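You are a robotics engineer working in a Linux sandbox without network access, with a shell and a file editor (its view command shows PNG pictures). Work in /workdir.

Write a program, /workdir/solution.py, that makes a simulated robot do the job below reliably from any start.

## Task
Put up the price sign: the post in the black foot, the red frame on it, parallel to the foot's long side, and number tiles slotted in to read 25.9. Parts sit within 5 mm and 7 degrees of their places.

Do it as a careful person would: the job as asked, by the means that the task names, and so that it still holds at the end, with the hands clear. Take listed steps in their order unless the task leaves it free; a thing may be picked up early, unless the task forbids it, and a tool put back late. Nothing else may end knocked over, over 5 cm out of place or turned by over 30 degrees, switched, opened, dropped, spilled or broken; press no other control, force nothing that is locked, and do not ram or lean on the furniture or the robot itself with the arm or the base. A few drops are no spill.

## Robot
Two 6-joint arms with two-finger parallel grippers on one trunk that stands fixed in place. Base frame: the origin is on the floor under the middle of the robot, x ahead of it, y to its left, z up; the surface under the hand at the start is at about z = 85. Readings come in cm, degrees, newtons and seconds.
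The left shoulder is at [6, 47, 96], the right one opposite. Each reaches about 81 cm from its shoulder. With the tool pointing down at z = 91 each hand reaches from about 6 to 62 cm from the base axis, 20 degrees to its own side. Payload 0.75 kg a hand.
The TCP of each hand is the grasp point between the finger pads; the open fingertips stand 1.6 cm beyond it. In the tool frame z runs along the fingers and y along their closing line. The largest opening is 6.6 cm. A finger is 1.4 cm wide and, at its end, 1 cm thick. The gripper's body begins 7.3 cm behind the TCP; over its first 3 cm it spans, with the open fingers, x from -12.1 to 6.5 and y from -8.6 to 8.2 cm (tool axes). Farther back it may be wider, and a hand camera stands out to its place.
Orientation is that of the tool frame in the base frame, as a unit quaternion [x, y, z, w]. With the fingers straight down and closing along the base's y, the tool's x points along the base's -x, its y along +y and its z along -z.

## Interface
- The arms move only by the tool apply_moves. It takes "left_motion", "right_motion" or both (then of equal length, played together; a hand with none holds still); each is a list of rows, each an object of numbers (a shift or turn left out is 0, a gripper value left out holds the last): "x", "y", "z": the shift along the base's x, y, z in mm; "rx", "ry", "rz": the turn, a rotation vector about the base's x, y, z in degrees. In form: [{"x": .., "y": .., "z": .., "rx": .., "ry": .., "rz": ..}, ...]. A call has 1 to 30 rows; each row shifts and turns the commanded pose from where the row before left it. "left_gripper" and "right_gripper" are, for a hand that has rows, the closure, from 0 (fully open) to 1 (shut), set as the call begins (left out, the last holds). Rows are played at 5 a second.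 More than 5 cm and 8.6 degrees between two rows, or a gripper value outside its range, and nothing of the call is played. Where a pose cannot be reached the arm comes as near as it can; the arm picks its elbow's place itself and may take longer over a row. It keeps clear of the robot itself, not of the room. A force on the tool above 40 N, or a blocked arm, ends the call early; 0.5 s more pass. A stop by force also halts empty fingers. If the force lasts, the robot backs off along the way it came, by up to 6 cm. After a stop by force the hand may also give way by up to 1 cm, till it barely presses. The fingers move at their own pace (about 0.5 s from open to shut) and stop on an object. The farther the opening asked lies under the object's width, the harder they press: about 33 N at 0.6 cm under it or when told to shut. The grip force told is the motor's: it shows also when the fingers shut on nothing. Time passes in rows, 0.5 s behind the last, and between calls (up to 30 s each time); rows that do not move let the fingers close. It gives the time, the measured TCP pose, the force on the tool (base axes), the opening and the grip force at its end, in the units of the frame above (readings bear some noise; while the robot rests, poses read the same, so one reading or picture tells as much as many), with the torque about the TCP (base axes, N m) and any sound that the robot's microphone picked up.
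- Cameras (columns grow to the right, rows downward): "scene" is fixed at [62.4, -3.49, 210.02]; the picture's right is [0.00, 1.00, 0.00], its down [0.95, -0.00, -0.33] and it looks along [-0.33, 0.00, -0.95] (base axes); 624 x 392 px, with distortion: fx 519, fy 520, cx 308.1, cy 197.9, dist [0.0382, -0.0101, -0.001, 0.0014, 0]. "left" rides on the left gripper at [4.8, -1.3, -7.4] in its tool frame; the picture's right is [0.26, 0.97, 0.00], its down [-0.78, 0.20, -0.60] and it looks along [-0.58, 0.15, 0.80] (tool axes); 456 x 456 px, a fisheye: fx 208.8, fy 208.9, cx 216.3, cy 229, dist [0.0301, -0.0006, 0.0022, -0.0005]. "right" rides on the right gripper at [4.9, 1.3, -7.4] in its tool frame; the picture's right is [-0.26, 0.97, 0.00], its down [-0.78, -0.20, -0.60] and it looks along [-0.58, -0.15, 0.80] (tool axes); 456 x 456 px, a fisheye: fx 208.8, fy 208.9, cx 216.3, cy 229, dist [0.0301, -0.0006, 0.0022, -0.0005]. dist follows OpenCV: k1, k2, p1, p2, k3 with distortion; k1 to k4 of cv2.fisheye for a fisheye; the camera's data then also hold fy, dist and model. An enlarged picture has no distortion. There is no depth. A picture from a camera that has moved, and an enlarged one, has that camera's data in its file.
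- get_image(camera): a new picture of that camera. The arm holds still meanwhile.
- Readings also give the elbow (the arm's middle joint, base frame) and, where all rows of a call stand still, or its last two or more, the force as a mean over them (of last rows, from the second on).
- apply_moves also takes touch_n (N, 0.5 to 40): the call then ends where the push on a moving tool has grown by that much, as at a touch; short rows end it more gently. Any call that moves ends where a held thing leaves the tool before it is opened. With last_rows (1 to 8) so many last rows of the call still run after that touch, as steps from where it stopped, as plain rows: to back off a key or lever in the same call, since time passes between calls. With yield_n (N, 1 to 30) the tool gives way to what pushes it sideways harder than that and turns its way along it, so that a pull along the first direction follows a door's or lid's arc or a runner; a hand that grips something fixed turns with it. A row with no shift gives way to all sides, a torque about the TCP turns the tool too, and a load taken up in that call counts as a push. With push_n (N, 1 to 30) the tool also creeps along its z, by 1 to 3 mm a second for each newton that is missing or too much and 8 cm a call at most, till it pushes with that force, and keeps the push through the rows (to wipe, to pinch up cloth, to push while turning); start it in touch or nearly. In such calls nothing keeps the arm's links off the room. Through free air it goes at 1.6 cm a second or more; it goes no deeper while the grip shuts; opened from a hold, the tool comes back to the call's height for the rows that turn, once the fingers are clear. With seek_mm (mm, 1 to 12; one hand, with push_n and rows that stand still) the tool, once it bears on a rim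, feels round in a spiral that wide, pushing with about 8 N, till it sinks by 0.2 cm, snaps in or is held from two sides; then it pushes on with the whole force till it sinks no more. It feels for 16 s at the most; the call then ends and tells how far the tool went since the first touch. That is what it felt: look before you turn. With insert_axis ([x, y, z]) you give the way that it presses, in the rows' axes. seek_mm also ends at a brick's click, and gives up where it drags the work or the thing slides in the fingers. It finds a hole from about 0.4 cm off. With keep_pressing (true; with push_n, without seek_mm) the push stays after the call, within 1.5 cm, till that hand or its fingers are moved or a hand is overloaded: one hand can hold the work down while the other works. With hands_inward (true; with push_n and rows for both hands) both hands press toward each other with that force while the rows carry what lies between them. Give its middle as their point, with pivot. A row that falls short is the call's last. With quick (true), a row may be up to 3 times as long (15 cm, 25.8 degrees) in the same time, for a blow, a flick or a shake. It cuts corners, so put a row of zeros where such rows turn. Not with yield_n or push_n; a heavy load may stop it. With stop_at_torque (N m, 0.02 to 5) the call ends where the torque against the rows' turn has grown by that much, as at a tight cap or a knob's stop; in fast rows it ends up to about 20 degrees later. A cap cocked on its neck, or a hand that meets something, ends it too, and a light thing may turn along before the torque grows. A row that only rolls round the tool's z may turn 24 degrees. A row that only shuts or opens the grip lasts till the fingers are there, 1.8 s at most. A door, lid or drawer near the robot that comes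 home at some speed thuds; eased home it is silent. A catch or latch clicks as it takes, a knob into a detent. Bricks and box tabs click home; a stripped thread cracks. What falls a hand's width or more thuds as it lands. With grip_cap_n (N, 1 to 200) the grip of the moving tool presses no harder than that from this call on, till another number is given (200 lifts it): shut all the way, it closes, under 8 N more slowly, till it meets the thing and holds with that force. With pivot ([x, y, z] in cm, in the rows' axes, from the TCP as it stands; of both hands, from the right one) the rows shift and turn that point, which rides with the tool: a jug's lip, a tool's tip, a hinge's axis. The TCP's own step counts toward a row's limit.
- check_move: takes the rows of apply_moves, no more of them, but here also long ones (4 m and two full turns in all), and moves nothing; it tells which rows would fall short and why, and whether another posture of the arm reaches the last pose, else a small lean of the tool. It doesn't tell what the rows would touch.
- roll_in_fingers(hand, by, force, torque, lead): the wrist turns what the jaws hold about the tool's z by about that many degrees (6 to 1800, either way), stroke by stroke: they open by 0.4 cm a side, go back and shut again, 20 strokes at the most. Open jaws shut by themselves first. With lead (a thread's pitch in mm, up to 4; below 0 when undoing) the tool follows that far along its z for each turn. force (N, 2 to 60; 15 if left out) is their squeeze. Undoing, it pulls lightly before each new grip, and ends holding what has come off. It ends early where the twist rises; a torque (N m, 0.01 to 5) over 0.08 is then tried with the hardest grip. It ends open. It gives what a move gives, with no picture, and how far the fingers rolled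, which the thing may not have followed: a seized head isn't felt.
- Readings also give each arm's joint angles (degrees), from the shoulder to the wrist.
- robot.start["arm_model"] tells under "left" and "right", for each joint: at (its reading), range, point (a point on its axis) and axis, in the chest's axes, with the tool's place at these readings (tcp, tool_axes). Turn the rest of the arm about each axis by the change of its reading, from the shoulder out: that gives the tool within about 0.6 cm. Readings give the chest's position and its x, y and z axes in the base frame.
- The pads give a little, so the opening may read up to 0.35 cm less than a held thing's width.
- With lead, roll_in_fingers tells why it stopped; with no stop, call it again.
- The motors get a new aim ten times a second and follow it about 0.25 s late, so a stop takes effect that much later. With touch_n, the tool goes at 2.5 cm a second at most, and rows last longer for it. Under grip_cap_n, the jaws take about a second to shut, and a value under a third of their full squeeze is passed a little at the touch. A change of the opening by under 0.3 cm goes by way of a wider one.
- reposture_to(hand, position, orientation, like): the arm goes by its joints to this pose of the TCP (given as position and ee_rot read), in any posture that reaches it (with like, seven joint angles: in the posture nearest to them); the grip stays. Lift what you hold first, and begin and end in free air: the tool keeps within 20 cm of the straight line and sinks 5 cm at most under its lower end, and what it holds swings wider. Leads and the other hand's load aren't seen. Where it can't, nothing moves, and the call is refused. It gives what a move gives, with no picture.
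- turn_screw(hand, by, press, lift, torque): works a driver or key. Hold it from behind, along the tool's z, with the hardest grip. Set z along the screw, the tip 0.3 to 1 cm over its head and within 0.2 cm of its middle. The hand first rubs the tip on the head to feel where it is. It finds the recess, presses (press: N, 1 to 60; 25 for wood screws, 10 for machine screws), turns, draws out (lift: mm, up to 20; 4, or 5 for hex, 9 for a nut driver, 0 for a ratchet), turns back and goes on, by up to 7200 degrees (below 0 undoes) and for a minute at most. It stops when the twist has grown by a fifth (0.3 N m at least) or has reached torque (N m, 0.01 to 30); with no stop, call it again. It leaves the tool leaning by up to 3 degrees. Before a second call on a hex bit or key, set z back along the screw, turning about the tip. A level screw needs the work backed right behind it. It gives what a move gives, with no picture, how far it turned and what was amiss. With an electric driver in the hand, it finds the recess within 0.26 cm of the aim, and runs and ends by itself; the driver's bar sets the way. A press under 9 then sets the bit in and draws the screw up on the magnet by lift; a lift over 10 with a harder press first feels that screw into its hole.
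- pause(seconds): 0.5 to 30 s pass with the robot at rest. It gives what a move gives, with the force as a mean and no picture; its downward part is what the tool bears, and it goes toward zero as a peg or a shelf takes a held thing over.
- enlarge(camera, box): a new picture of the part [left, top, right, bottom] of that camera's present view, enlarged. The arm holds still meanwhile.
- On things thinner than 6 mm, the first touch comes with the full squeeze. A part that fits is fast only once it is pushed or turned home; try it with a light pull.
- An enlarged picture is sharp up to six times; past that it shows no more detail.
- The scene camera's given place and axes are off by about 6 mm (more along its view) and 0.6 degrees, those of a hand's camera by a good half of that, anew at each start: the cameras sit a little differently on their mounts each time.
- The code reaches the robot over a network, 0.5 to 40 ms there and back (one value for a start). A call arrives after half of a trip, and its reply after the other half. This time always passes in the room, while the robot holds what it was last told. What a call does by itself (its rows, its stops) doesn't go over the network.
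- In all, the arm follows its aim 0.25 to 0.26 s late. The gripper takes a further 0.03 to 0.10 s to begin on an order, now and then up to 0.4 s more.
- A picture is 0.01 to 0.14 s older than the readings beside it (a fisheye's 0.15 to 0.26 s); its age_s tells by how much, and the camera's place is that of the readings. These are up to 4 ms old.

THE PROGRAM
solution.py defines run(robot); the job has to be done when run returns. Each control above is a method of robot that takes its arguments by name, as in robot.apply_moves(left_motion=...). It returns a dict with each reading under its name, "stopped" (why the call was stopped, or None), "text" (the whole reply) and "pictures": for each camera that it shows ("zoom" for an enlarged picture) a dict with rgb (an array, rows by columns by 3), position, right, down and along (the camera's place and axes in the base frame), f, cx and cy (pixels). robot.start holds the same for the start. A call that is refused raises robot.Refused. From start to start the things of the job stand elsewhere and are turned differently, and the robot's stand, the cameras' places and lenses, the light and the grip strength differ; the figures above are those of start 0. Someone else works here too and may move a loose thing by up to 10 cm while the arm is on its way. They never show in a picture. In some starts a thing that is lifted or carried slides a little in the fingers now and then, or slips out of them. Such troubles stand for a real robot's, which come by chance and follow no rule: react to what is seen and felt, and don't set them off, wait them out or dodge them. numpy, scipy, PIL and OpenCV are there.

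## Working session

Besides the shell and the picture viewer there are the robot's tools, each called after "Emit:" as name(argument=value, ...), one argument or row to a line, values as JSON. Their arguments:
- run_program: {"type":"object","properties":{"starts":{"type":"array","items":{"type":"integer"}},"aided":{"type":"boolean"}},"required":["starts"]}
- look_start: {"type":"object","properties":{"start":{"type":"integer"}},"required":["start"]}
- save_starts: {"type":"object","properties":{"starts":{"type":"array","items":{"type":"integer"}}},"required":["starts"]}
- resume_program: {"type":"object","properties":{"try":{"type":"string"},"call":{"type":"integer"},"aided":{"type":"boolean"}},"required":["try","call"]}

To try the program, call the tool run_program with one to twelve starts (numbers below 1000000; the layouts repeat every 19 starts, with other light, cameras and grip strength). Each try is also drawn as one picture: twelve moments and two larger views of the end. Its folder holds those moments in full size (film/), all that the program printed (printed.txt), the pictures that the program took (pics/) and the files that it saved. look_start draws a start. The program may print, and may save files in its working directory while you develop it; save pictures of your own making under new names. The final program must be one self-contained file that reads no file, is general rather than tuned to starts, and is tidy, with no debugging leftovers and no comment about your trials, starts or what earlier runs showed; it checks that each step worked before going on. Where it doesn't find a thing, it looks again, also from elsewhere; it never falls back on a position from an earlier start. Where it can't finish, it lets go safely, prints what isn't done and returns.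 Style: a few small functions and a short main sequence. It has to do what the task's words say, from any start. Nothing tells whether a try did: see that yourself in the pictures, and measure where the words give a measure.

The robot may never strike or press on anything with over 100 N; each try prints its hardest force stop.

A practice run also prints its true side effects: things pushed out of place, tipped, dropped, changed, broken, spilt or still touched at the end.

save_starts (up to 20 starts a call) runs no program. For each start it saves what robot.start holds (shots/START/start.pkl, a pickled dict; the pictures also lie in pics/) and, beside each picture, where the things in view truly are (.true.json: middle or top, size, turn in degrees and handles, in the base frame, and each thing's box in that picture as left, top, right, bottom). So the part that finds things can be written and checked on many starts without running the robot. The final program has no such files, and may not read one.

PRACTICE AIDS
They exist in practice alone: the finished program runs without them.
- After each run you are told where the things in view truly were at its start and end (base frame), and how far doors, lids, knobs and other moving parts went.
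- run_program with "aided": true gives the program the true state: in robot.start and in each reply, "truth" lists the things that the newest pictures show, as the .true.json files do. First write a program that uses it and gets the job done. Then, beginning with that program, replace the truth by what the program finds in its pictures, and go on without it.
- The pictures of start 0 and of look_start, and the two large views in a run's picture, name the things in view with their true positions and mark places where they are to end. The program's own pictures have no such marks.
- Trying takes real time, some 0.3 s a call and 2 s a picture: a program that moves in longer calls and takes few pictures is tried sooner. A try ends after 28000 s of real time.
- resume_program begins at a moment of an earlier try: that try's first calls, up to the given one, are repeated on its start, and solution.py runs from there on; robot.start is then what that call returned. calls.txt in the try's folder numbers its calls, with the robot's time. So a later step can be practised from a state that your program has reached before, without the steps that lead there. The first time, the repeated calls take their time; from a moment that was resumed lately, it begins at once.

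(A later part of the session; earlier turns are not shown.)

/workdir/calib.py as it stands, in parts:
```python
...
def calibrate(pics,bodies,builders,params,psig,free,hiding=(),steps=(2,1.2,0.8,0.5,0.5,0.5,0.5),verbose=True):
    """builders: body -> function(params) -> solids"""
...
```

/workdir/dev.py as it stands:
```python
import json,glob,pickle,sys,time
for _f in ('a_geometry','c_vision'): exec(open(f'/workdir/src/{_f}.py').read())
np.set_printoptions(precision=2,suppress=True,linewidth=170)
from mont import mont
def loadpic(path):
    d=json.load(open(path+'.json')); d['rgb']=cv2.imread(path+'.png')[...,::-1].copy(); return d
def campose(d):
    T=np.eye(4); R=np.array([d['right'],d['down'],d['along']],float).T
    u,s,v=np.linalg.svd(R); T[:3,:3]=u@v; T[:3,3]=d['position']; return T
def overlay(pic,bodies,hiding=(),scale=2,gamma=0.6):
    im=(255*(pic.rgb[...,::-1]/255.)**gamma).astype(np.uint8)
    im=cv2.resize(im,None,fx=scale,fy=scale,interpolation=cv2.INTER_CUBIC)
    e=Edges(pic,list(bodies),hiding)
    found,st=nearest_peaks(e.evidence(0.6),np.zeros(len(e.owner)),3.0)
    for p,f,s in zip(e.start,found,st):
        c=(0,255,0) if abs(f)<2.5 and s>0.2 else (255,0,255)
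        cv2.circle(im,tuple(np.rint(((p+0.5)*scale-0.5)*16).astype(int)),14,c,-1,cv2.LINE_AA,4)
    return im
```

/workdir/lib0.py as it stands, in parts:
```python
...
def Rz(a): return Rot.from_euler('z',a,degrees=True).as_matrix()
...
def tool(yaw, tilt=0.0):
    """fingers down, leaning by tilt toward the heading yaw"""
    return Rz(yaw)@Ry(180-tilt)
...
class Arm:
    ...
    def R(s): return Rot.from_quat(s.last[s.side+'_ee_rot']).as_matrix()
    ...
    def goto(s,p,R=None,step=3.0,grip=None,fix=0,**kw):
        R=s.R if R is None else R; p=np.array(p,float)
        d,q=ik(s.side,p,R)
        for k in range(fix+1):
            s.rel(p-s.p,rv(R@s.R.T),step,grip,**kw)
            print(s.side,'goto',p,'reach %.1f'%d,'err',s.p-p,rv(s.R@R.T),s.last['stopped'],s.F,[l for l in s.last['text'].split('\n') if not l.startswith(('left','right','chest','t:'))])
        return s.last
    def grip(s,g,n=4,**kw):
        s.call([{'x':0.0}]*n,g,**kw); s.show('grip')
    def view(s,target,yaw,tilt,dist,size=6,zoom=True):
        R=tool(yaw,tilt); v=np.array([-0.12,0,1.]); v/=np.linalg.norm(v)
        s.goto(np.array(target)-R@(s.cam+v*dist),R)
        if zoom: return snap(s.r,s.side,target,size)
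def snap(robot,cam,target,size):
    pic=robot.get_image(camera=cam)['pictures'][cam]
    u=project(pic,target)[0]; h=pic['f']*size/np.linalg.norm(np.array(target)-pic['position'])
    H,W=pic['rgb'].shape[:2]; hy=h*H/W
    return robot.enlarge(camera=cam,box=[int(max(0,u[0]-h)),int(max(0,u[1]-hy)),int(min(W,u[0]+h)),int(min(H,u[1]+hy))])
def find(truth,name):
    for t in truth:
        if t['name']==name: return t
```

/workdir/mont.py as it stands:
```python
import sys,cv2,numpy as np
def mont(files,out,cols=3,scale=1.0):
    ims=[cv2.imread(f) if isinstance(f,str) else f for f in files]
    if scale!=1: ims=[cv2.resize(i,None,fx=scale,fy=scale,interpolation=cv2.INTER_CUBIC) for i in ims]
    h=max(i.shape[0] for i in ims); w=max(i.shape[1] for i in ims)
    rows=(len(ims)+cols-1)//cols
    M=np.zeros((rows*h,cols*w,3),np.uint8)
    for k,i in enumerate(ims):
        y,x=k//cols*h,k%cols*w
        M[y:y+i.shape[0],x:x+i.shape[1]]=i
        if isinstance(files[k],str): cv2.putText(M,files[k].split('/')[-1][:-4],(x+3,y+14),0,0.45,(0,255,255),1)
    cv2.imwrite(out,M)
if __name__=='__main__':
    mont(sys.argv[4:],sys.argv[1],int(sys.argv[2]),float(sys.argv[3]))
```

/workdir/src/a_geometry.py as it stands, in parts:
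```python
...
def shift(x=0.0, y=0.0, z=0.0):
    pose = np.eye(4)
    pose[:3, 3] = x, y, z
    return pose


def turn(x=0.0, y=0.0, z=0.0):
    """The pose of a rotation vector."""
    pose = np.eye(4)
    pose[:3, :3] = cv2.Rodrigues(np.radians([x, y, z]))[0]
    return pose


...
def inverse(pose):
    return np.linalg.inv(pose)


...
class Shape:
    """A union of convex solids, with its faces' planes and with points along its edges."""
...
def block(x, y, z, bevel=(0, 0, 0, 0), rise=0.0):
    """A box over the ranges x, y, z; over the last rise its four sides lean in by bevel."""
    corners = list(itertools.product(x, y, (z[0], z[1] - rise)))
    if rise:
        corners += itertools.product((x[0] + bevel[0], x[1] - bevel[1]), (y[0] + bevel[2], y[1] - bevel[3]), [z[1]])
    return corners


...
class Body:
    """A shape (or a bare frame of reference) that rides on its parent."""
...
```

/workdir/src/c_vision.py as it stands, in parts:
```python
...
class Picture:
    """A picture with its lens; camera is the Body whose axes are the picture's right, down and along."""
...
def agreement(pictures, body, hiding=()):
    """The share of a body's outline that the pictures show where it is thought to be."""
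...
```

View /workdir/tmp/a.png

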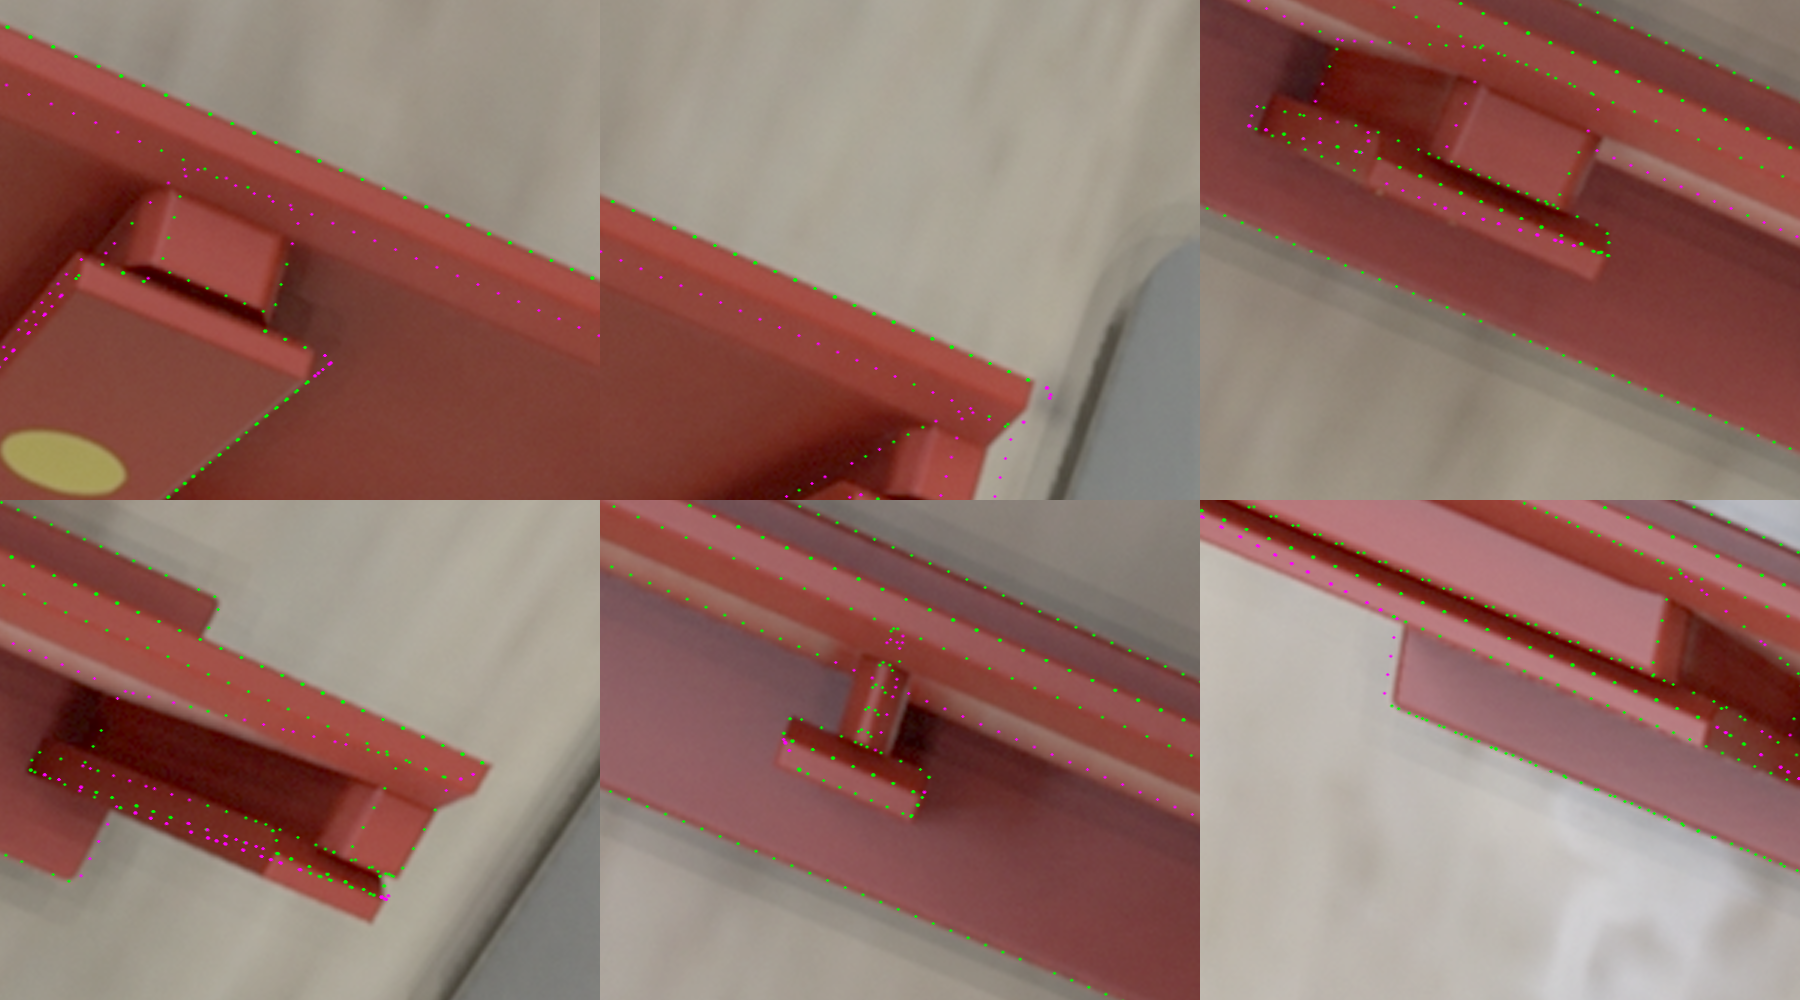

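```bash
cd /workdir && cat > explore6.py <<'EOF'
def run(robot):
    L=Arm(robot,'left'); R=Arm(robot,'right')
    def rest(A): A.last=robot.pause(seconds=1.0)
    R.goto([28,-30,112],tool(20,0))
    L.goto([28,25,108],tool(0,20))
    L.goto([30,19,100],tool(3,20),fix=1)
    L.goto([30,19,92],tool(3,20),fix=1)
    L.grip(1)
    L.goto([30,19,106],tool(3,20))
    L.goto([34,14,108],tool(-90,20),fix=1); rest(L)
    t=find(robot.get_image(camera='scene')['truth'],'price frame'); print(t)
    c=np.array(t['centre']); ax=Rz(t['yaw'])[:,0]
    e=c+8.8*ax+[0,0,3]
    R.goto([30,-25,110],tool(80,50))
    for yaw,tilt,d in ((t['yaw']+180,92,14),(t['yaw']+180,60,14),(t['yaw']+150,70,14),(t['yaw']+205,70,14)):
        R.view(e,yaw,tilt,d,zoom=False); rest(R)
        snap(robot,'right',e,1.6); snap(robot,'right',e-[0,0,2.5],5)
    R.goto([28,-30,112],tool(60,50))
    L.goto([40,12,106],tool(-25,20),fix=1); rest(L)
    t=find(robot.get_image(camera='scene')['truth'],'price frame'); print(t)
    c=np.array(t['centre']); ax=Rz(t['yaw'])[:,0]
    for yaw,tilt,d in ((t['yaw']+90,90,20),(t['yaw']+90,50,18)):
        R.view(c+2*ax+[0,0,2],yaw,tilt,d,zoom=False); rest(R)
        snap(robot,'right',c,10); snap(robot,'right',c+5*ax+[0,0,2],4.5); snap(robot,'right',c-3*ax+[0,0,2],4.5)
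    robot.get_image(camera='left')
EOF
cat lib0.py explore6.py > solution.py
```

```text
(no output)
```

Emit:
run_program(
  starts=[0],
  aided=true,
)

```text
start 0: the program ran to its end; ended at 46 s after 59 calls; force stops 0; side effects: sign frame is still touched; picture: runs/008_start0/film.png
truly, at the start (base frame, cm): sign foot middle [33.4, 2.4, 86.9], turned 90.0 degrees; sign post middle [31.7, -12.1, 91.1], turned -72.0 degrees; price frame middle [36.3, 19.0, 88.8], turned 3.0 degrees; number two tile middle [34.5, -30.1, 88.9], turned -72.0 degrees; number five tile middle [36.0, -16.6, 88.9], turned -72.0 degrees; number nine tile middle [39.8, -28.4, 88.9], turned -72.0 degrees; number eight tile middle [30.7, -18.3, 88.9], turned -72.0 degrees; number one tile middle [32.6, -24.2, 88.9], turned -72.0 degrees; number four tile middle [37.9, -22.5, 88.9], turned -72.0 degrees; tile holder middle [34.7, -21.5, 86.2], turned -72.0 degrees; power switch middle [52.7, 20.5, 90.0], turned to 10.0 degrees (shut -10.0, open 10.0); clear key middle [57.5, 18.0, 89.9], slid to -0.0 (shut 0.0, open 0.3); print key middle [57.5, 23.0, 89.9], slid to -0.0 (shut 0.0, open 0.3); price station middle [66.5, 11.5, 95.7], turned -90.0 degrees; left bench drawer middle [42.2, -21.2, 69.1], slid to 0.0 (shut 0.0, open 38.0); right-foot cream plush mule middle [67.0, -17.6, 88.8], turned -87.0 degrees
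truly, at the end (base frame, cm): sign foot middle [33.4, 2.4, 86.9], turned 90.0 degrees; sign post middle [31.7, -12.1, 91.1], turned -72.0 degrees; price frame middle [45.7, 10.4, 103.1], turned -16.0 degrees; number two tile middle [34.5, -30.1, 88.9], turned -72.0 degrees; number five tile middle [36.0, -16.6, 88.9], turned -72.0 degrees; number nine tile middle [39.8, -28.4, 88.9], turned -72.0 degrees; power switch middle [52.7, 20.5, 90.0], turned to 10.0 degrees (shut -10.0, open 10.0); clear key middle [57.5, 18.0, 89.9], slid to -0.0 (shut 0.0, open 0.3); print key middle [57.5, 23.0, 89.9], slid to -0.0 (shut 0.0, open 0.3); price station middle [66.5, 11.5, 95.7], turned -90.0 degrees; number eight tile middle [30.7, -18.3, 88.9], turned -72.0 degrees; number four tile middle [37.9, -22.5, 88.9], turned -72.0 degrees; printer lid middle [74.9, 20.5, 93.9], turned to -0.0 degrees (shut 0.0, open 105.0); right-foot cream plush mule middle [67.0, -17.6, 88.8], turned -87.0 degrees; tile holder middle [34.7, -21.5, 86.2], turned -72.0 degrees; number one tile middle [32.6, -24.2, 88.9], turned -72.0 degrees
truly, parts that move: power switch turns from -10 (shut) to 10 (open) degrees: 10 at the start, 10 to 10 on the way, 10 at the end; clear key slides from 0 (shut) to 3 (open) mm: -0 at the start, -0 to -0 on the way, -0 at the end; print key slides from 0 (shut) to 3 (open) mm: -0 at the start, -0 to -0 on the way, -0 at the end; left bench drawer slides from 0 (shut) to 380 (open) mm: 0 at the start, 0 to 0 on the way, 0 at the end; printer lid turns from 0 (shut) to 105 (open) degrees: -0 at the start, -0 to -0 on the way, -0 at the end
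right goto [ 28. -30. 112.] reach 45.5 err [0.22 0.33 0.39] [0.68 0.12 0.04] None [4.8 3.9 3.5] []
left goto [ 28.  25. 108.] reach 40.8 err [ 0.21 -0.1   0.26] [-0.28  0.42 -0.4 ] None [ 4.2 -4.9  2.8] []
left goto [ 30.  19. 100.] reach 40.2 err [-0.26  0.37  0.24] [-0.07 -0.75  0.13] None [ 1.  -0.7  3.8] []
left goto [ 30.  19. 100.] reach 40.2 err [-0.36  0.09 -0.55] [0.51 0.32 0.  ] None [-3.7  5.9 -3.3] []
left goto [30. 19. 92.] reach 36.3 err [ 0.22 -0.48  0.62] [-0.45 -0.41 -0.4 ] None [ 0.4 -1.4  3.6] []
left goto [30. 19. 92.] reach 36.3 err [-0.06 -0.01 -0.07] [-0.1  -0.06 -0.46] None [-0.1 -1.4  2.9] []
left grip t 8.9 p [29.96 19.14 91.78] F [-1.5 -0.4  2.8] w 1.06 33.3 None []
left goto [ 30.  19. 106.] reach 43.9 err [ 0.09  0.2  -1.05] [1.59 0.8  0.43] None [ 0.2 -1.1 -5.1] []
left goto [ 34.  14. 108.] reach 49.2 err [-0.08 -0.14  0.36] [0.05 2.89 0.07] None [-7.6  5.6 -5.1] []
left goto [ 34.  14. 108.] reach 49.2 err [ 0.67 -0.07 -0.3 ] [0.21 0.63 0.3 ] None [ 8.6 -6.2  2.1] []
{'name': 'price frame', 'centre': [35.4, 8.3, 104.9], 'size': [17.6, 2.4, 7.7], 'yaw': -81.0, 'tilt': 5, 'foot_top_z': [100.9, 108.8]}
right goto [ 30. -25. 110.] reach 35.0 err [-0.24 -0.38  0.36] [-0.11  0.4   0.34] None [0.8 1.7 3.9] []
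right goto [ 39.09  -6.71 110.85] reach 44.0 err [-0.12 -0.25 -0.93] [-0.73  1.4  -0.37] None [-5.3 -4.4  1.9] []
right goto [ 38.69  -4.18 113.91] reach 51.9 err [ 0.07  0.11 -0.07] [0.51 0.14 0.89] None [-8.8 -6.1 -4.1] []
right goto [ 36.19  -5.54 113.11] reach 41.2 err [ 0.27  0.3  -0.21] [-0.91 -0.63  0.25] None [6.8 5.7 1.5] []
right goto [ 40.66  -3.83 113.11] reach 58.1 err [-0.44  0.12  0.24] [ 0.03  1.33 -0.26] None [-13.2  -7.   -3.9] []
right goto [ 28. -30. 112.] reach 32.4 err [0.17 0.04 1.03] [-0.27 -0.67  0.72] None [5.2 0.9 4. ] []
left goto [ 40.  12. 106.] reach 51.3 err [-0.51  0.34  0.08] [ 1.65 -0.68 -0.39] None [-6.8  8.6 -4.9] []
left goto [ 40.  12. 106.] reach 51.3 err [-0.39 -0.25  0.  ] [ 0.41  0.08 -0.5 ] None [-8.   7.3 -4.8] []
{'name': 'price frame', 'centre': [45.6, 10.4, 103.0], 'size': [17.6, 2.4, 7.7], 'yaw': -16.0, 'tilt': 3, 'foot_top_z': [99.0, 107.0]}
right goto [ 45.34  -2.48 107.47] reach 43.8 err [-0.09 -0.8  -1.23] [-0.86  1.28 -1.02] None [-5.7 -5.3  0.7] []
right goto [ 47.04   3.45 113.8 ] reach 59.8 err [ 0.22  0.36 -0.03] [0.55 0.38 0.79] None [-10.8 -11.   -6.1] []
```

```bash
cd /workdir && D=runs/008_start0/pics; ls $D | grep zoom.png | tr '\n' ' '; python3 mont.py tmp/a.png 4 1.0 $(ls $D/*zoom.png | head -12)
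```

```text
021_zoom.png 023_zoom.png 027_zoom.png 029_zoom.png 034_zoom.png 036_zoom.png 040_zoom.png 042_zoom.png 052_zoom.png 054_zoom.png 056_zoom.png 061_zoom.png 063_zoom.png 065_zoom.png 
```

View /workdir/tmp/a.png

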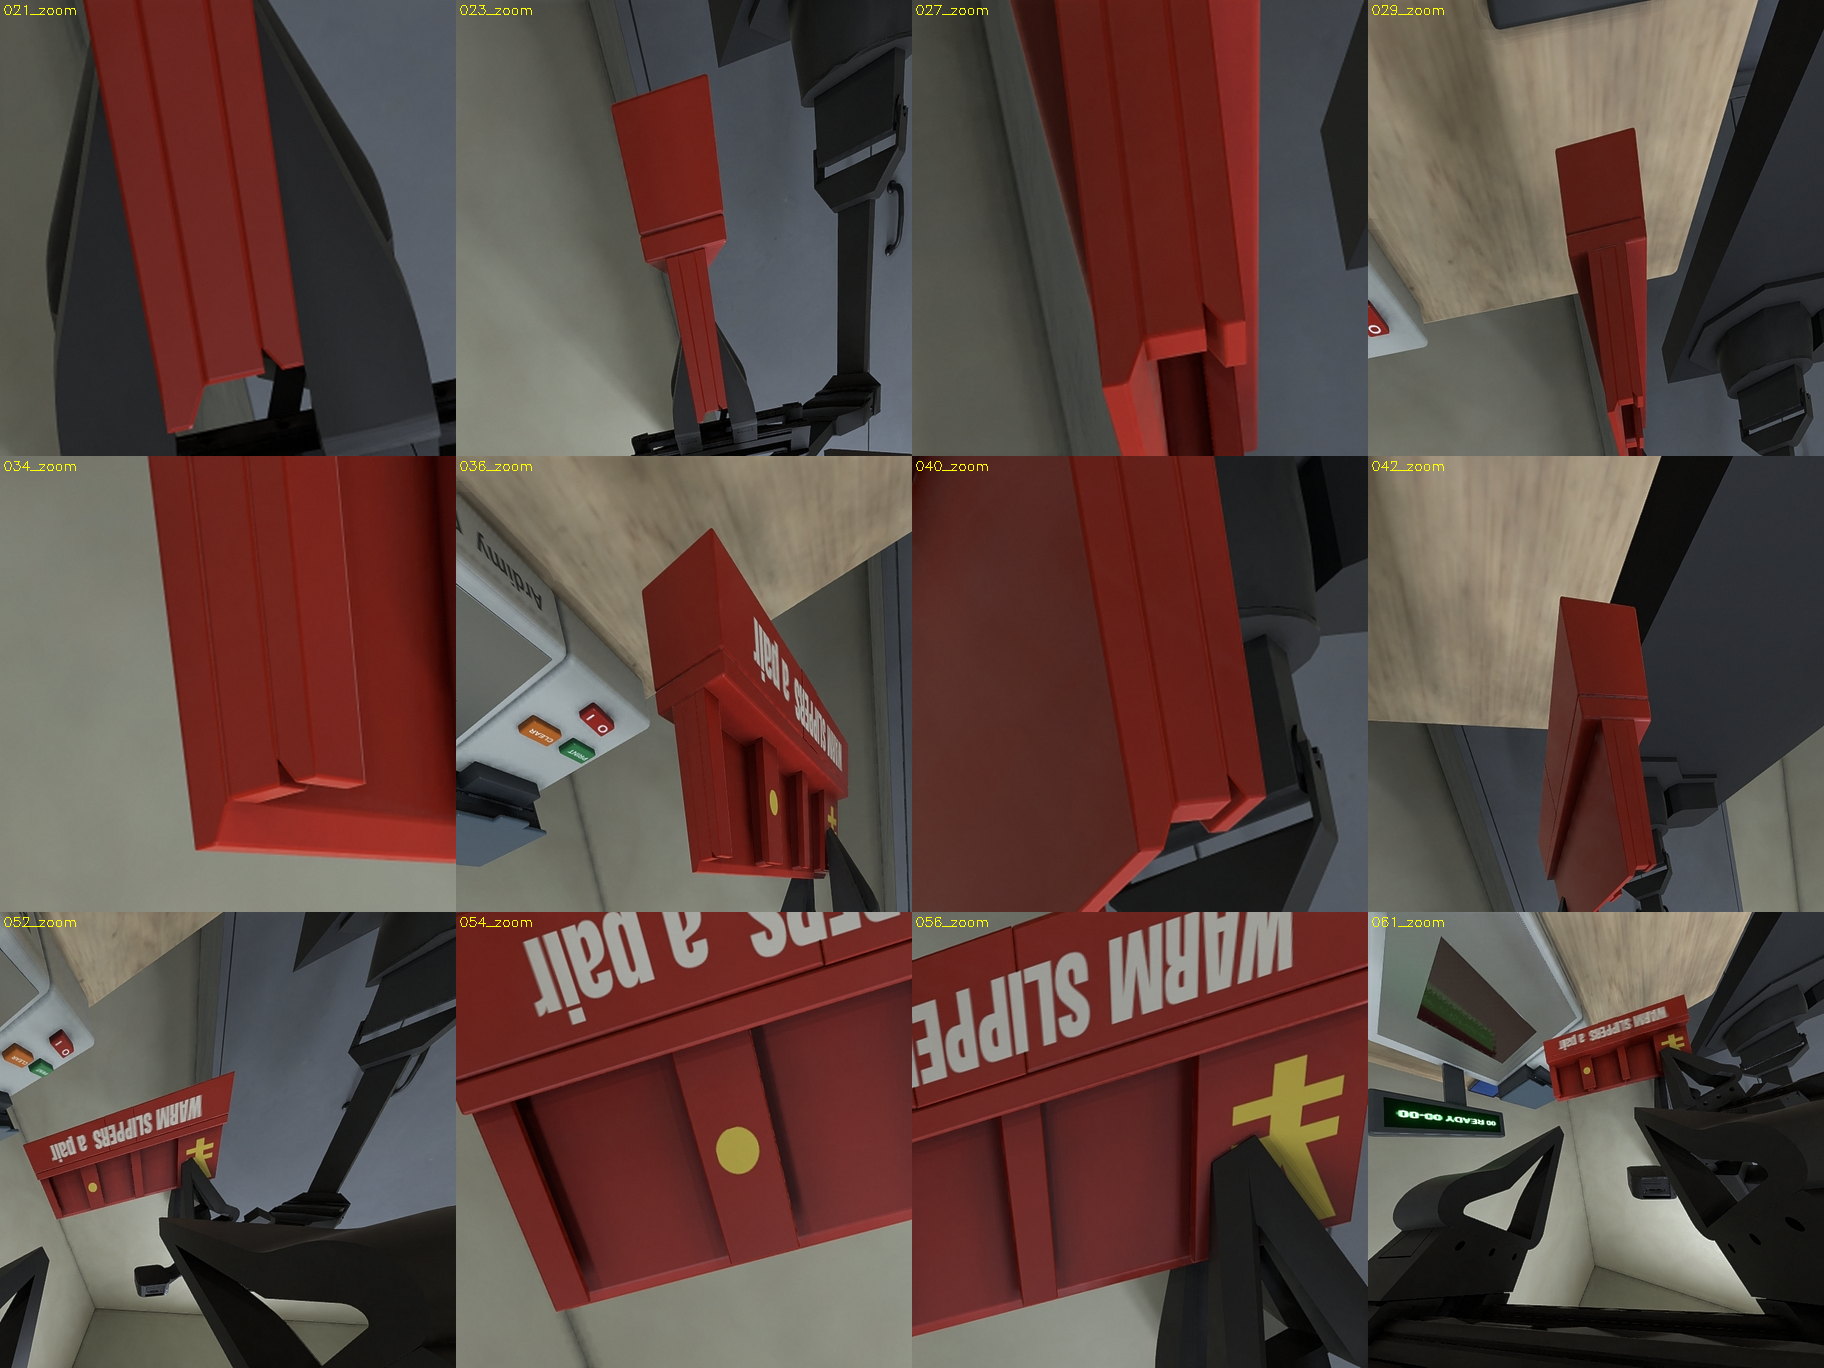

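```bash
cd /workdir && cat > cal_frame.py <<'EOF'
from calib import *
P=dict(L=8.8,by=1.2,bh=3.0,gb=0.24,bb=0.54,H=7.7,bcy=0.15,bcz=0.45,gf=-0.24,lf=-0.54,lh=7.25,lcy=0.15,lcz=0.2,rh=7.25,rc=0.13,rz=0.2,
       c0=-3.27,c1=1.14,c2=6.25,hw=2.05,ww=1.73)
def frame(p):
    L=p['L']; s=[block((-L,L),(-p['by'],p['by']),(0,p['bh'])),block((-L,L),(p['gb'],p['bb']),(p['bh'],p['H']),(0,0,p['bcy'],0),p['bcz'])]
    r=[-L]+[p['c%d'%k]+e*p['hw'] for k in range(3) for e in (-1,1)]+[L]; l=[-L]+[p['c%d'%k]+e*p['ww'] for k in range(3) for e in (-1,1)]+[L]
    for k in range(4):
        s.append(block(r[2*k:2*k+2],(p['gf'],p['gb']),(p['bh'],p['rh']),(p['rc']*(k>0),p['rc']*(k<3),0,0),p['rz']))
        s.append(block(l[2*k:2*k+2],(p['lf'],p['gf']),(p['bh'],p['lh']),(0,0,0,p['lcy']),p['lcz']))
    return s
RED=(1,-1,0)
fr=Body('frame',Shape(frame(P),RED),None,shift(36.3,19,85)@turn(z=3))
pics=[];free={};ims=[]
D='runs/008_start0/pics/'
for g,T in ((['023','021'],(35.4,8.3,101.05,-81)),(['029','027'],(35.4,8.3,101.05,-81)),(['036','034'],(35.4,8.3,101.05,-81)),(['042','040'],(35.4,8.3,101.05,-81)),(['052','054','056'],(45.6,10.4,99.15,-16)),(['061','063','065'],(45.6,10.4,99.15,-16))):
    ds=[loadpic(D+n+'_zoom') for n in g]
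    root=Body('r',None,None,fr.pose@inverse(shift(*T[:3])@turn(z=T[3])))
    hand=Body('h',None,root,campose(ds[0])@shift(z=15)); ps=[Picture(d,Body('c',None,hand,inverse(hand.pose)@campose(d))) for d in ds]
    for k in range(2): fit(ps[:1],[fr],{hand:[.7,.7,.7,3,3,3]})
    fit(ps,[fr],{hand:[.1,.1,.2,1,1,1]})
    print(g,[round(agreement([p],fr),2) for p in ps]); free[hand]=[.3,.3,.3,1,1,1]; pics+=ps
D='runs/004_start0/pics/'
groups=[['007','009','011'],['026','028','030','032'],['036'],['040'],['045'],['017','019','021','023']]
for g in groups:
    ds=[loadpic(D+n+'_zoom') for n in g]
    hand=Body('h',None,None,campose(ds[0])@shift(z=10)); ps=[Picture(d,Body('c',None,hand,inverse(hand.pose)@campose(d))) for d in ds]
    if g[0]=='017': hand.pose=hand.pose@prev
    t=time.time(); fit(ps[:1],[fr],{hand:[1,1,1,3,3,3]});fit(ps[:1],[fr],{hand:[.5,.5,.5,1,1,1]})
    c=inverse(campose(ds[0])@shift(z=10))@hand.pose
    if g[0]=='026': prev=c
    free[hand]=[.3,.3,.3,1,1,1]
    for p in ps:
        fit([p],[fr],{p.camera:[.1,.1,.1,1,1,.5]});fit([p],[fr],{p.camera:[.05,.05,.05,.3,.3,.3]}); free[p.camera]=[.05,.05,.05,.5,.5,.5]
    print(g,[round(agreement([p],fr),2) for p in ps])
    pics+=ps
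calibrate(pics,[fr],{fr:frame},P,{'*':0.03,'L':0.005,'H':0.005,'by':0.005,'rc':0.005},free,steps=(2,2,1.2,1.2,0.8,0.8,0.5,0.5,0.5))
mont([overlay(pics[k],[fr],scale=1.2) for k in (1,3,5,7,9,10,18,25,26)],'tmp/a.png',3)
EOF
python3 cal_frame.py | sed 's/np.float64//g'
```

```text
['023', '021'] [(0.53), (0.47)]
['029', '027'] [(0.86), (0.81)]
['036', '034'] [(0.43), (0.64)]
['042', '040'] [(0.81), (0.67)]
['052', '054', '056'] [(0.96), (0.97), (0.72)]
['061', '063', '065'] [(0.84), (0.64), (0.67)]
['007', '009', '011'] [(0.94), (0.72), (0.95)]
['026', '028', '030', '032'] [(0.91), (0.92), (1.0), (0.74)]
['036'] [(0.85)]
['040'] [(0.93)]
['045'] [(0.79)]
['017', '019', '021', '023'] [(0.89), (0.81), (1.0), (0.8)]
step 2 n 13386 inl 0.53 rms 0.88
step 2 n 13365 inl 0.56 rms 0.85
step 1.2 n 13354 inl 0.67 rms 0.52
step 1.2 n 13227 inl 0.67 rms 0.52
step 0.8 n 13336 inl 0.80 rms 0.39
step 0.8 n 13253 inl 0.80 rms 0.38
step 0.5 n 13254 inl 0.84 rms 0.27
step 0.5 n 13252 inl 0.84 rms 0.27
step 0.5 n 13237 inl 0.84 rms 0.27
L=8.804(0.004), by=1.182(0.001), bh=3.000(0.003), gb=0.236(0.002), bb=0.605(0.002), H=7.691(0.004), bcy=0.187(0.002), bcz=0.284(0.002), gf=-0.228(0.002), lf=-0.552(0.002), lh=7.388(0.004), lcy=0.129(0.002), lcz=0.224(0.007), rh=7.383(0.004), rc=0.130(0.003), rz=0.150(0.009), c0=-3.300(0.003), c1=1.108(0.003), c2=6.216(0.003), hw=2.037(0.003), ww=1.741(0.001)
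```

View /workdir/tmp/a.png

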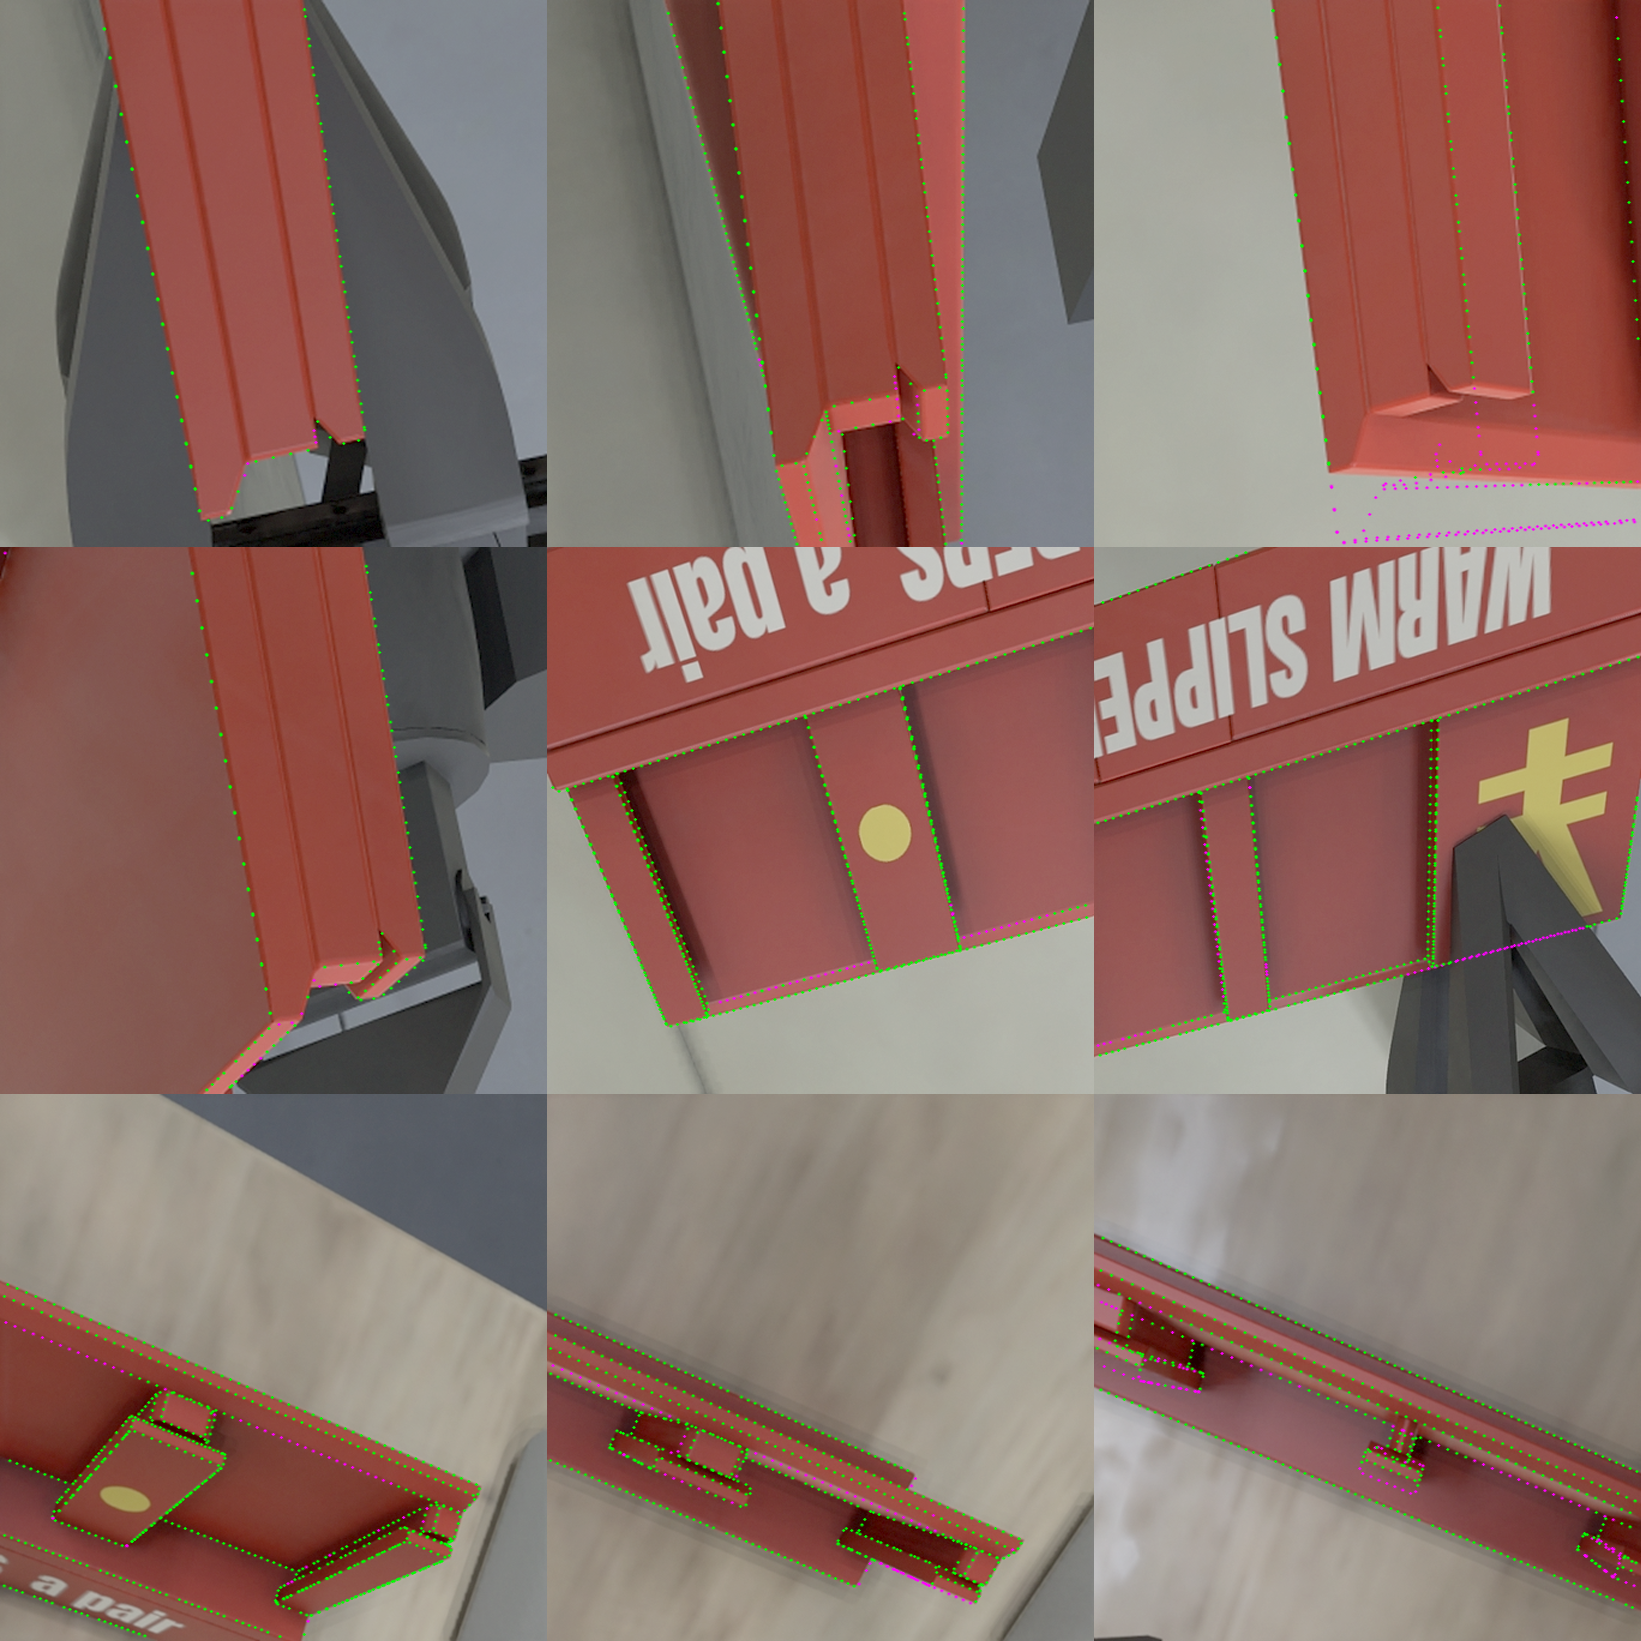

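```bash
cd /workdir && D=runs/007_start0/pics; python3 - <<'EOF'
import cv2,numpy as np
from mont import mont
D='runs/007_start0/pics/'
L=[]
for n in ('004_right','005_zoom','006_zoom','007_zoom','011_zoom','019_zoom','026_zoom','046_zoom','047_right','048_zoom','044_zoom','053_zoom'):
    im=cv2.imread(D+n+'.png'); im=(255*(im/255.)**0.55).astype(np.uint8); cv2.putText(im,n,(3,14),0,0.45,(0,255,255),1); L.append(im)
mont(L,'tmp/a.png',4)
EOF
```

```text
(no output)
```

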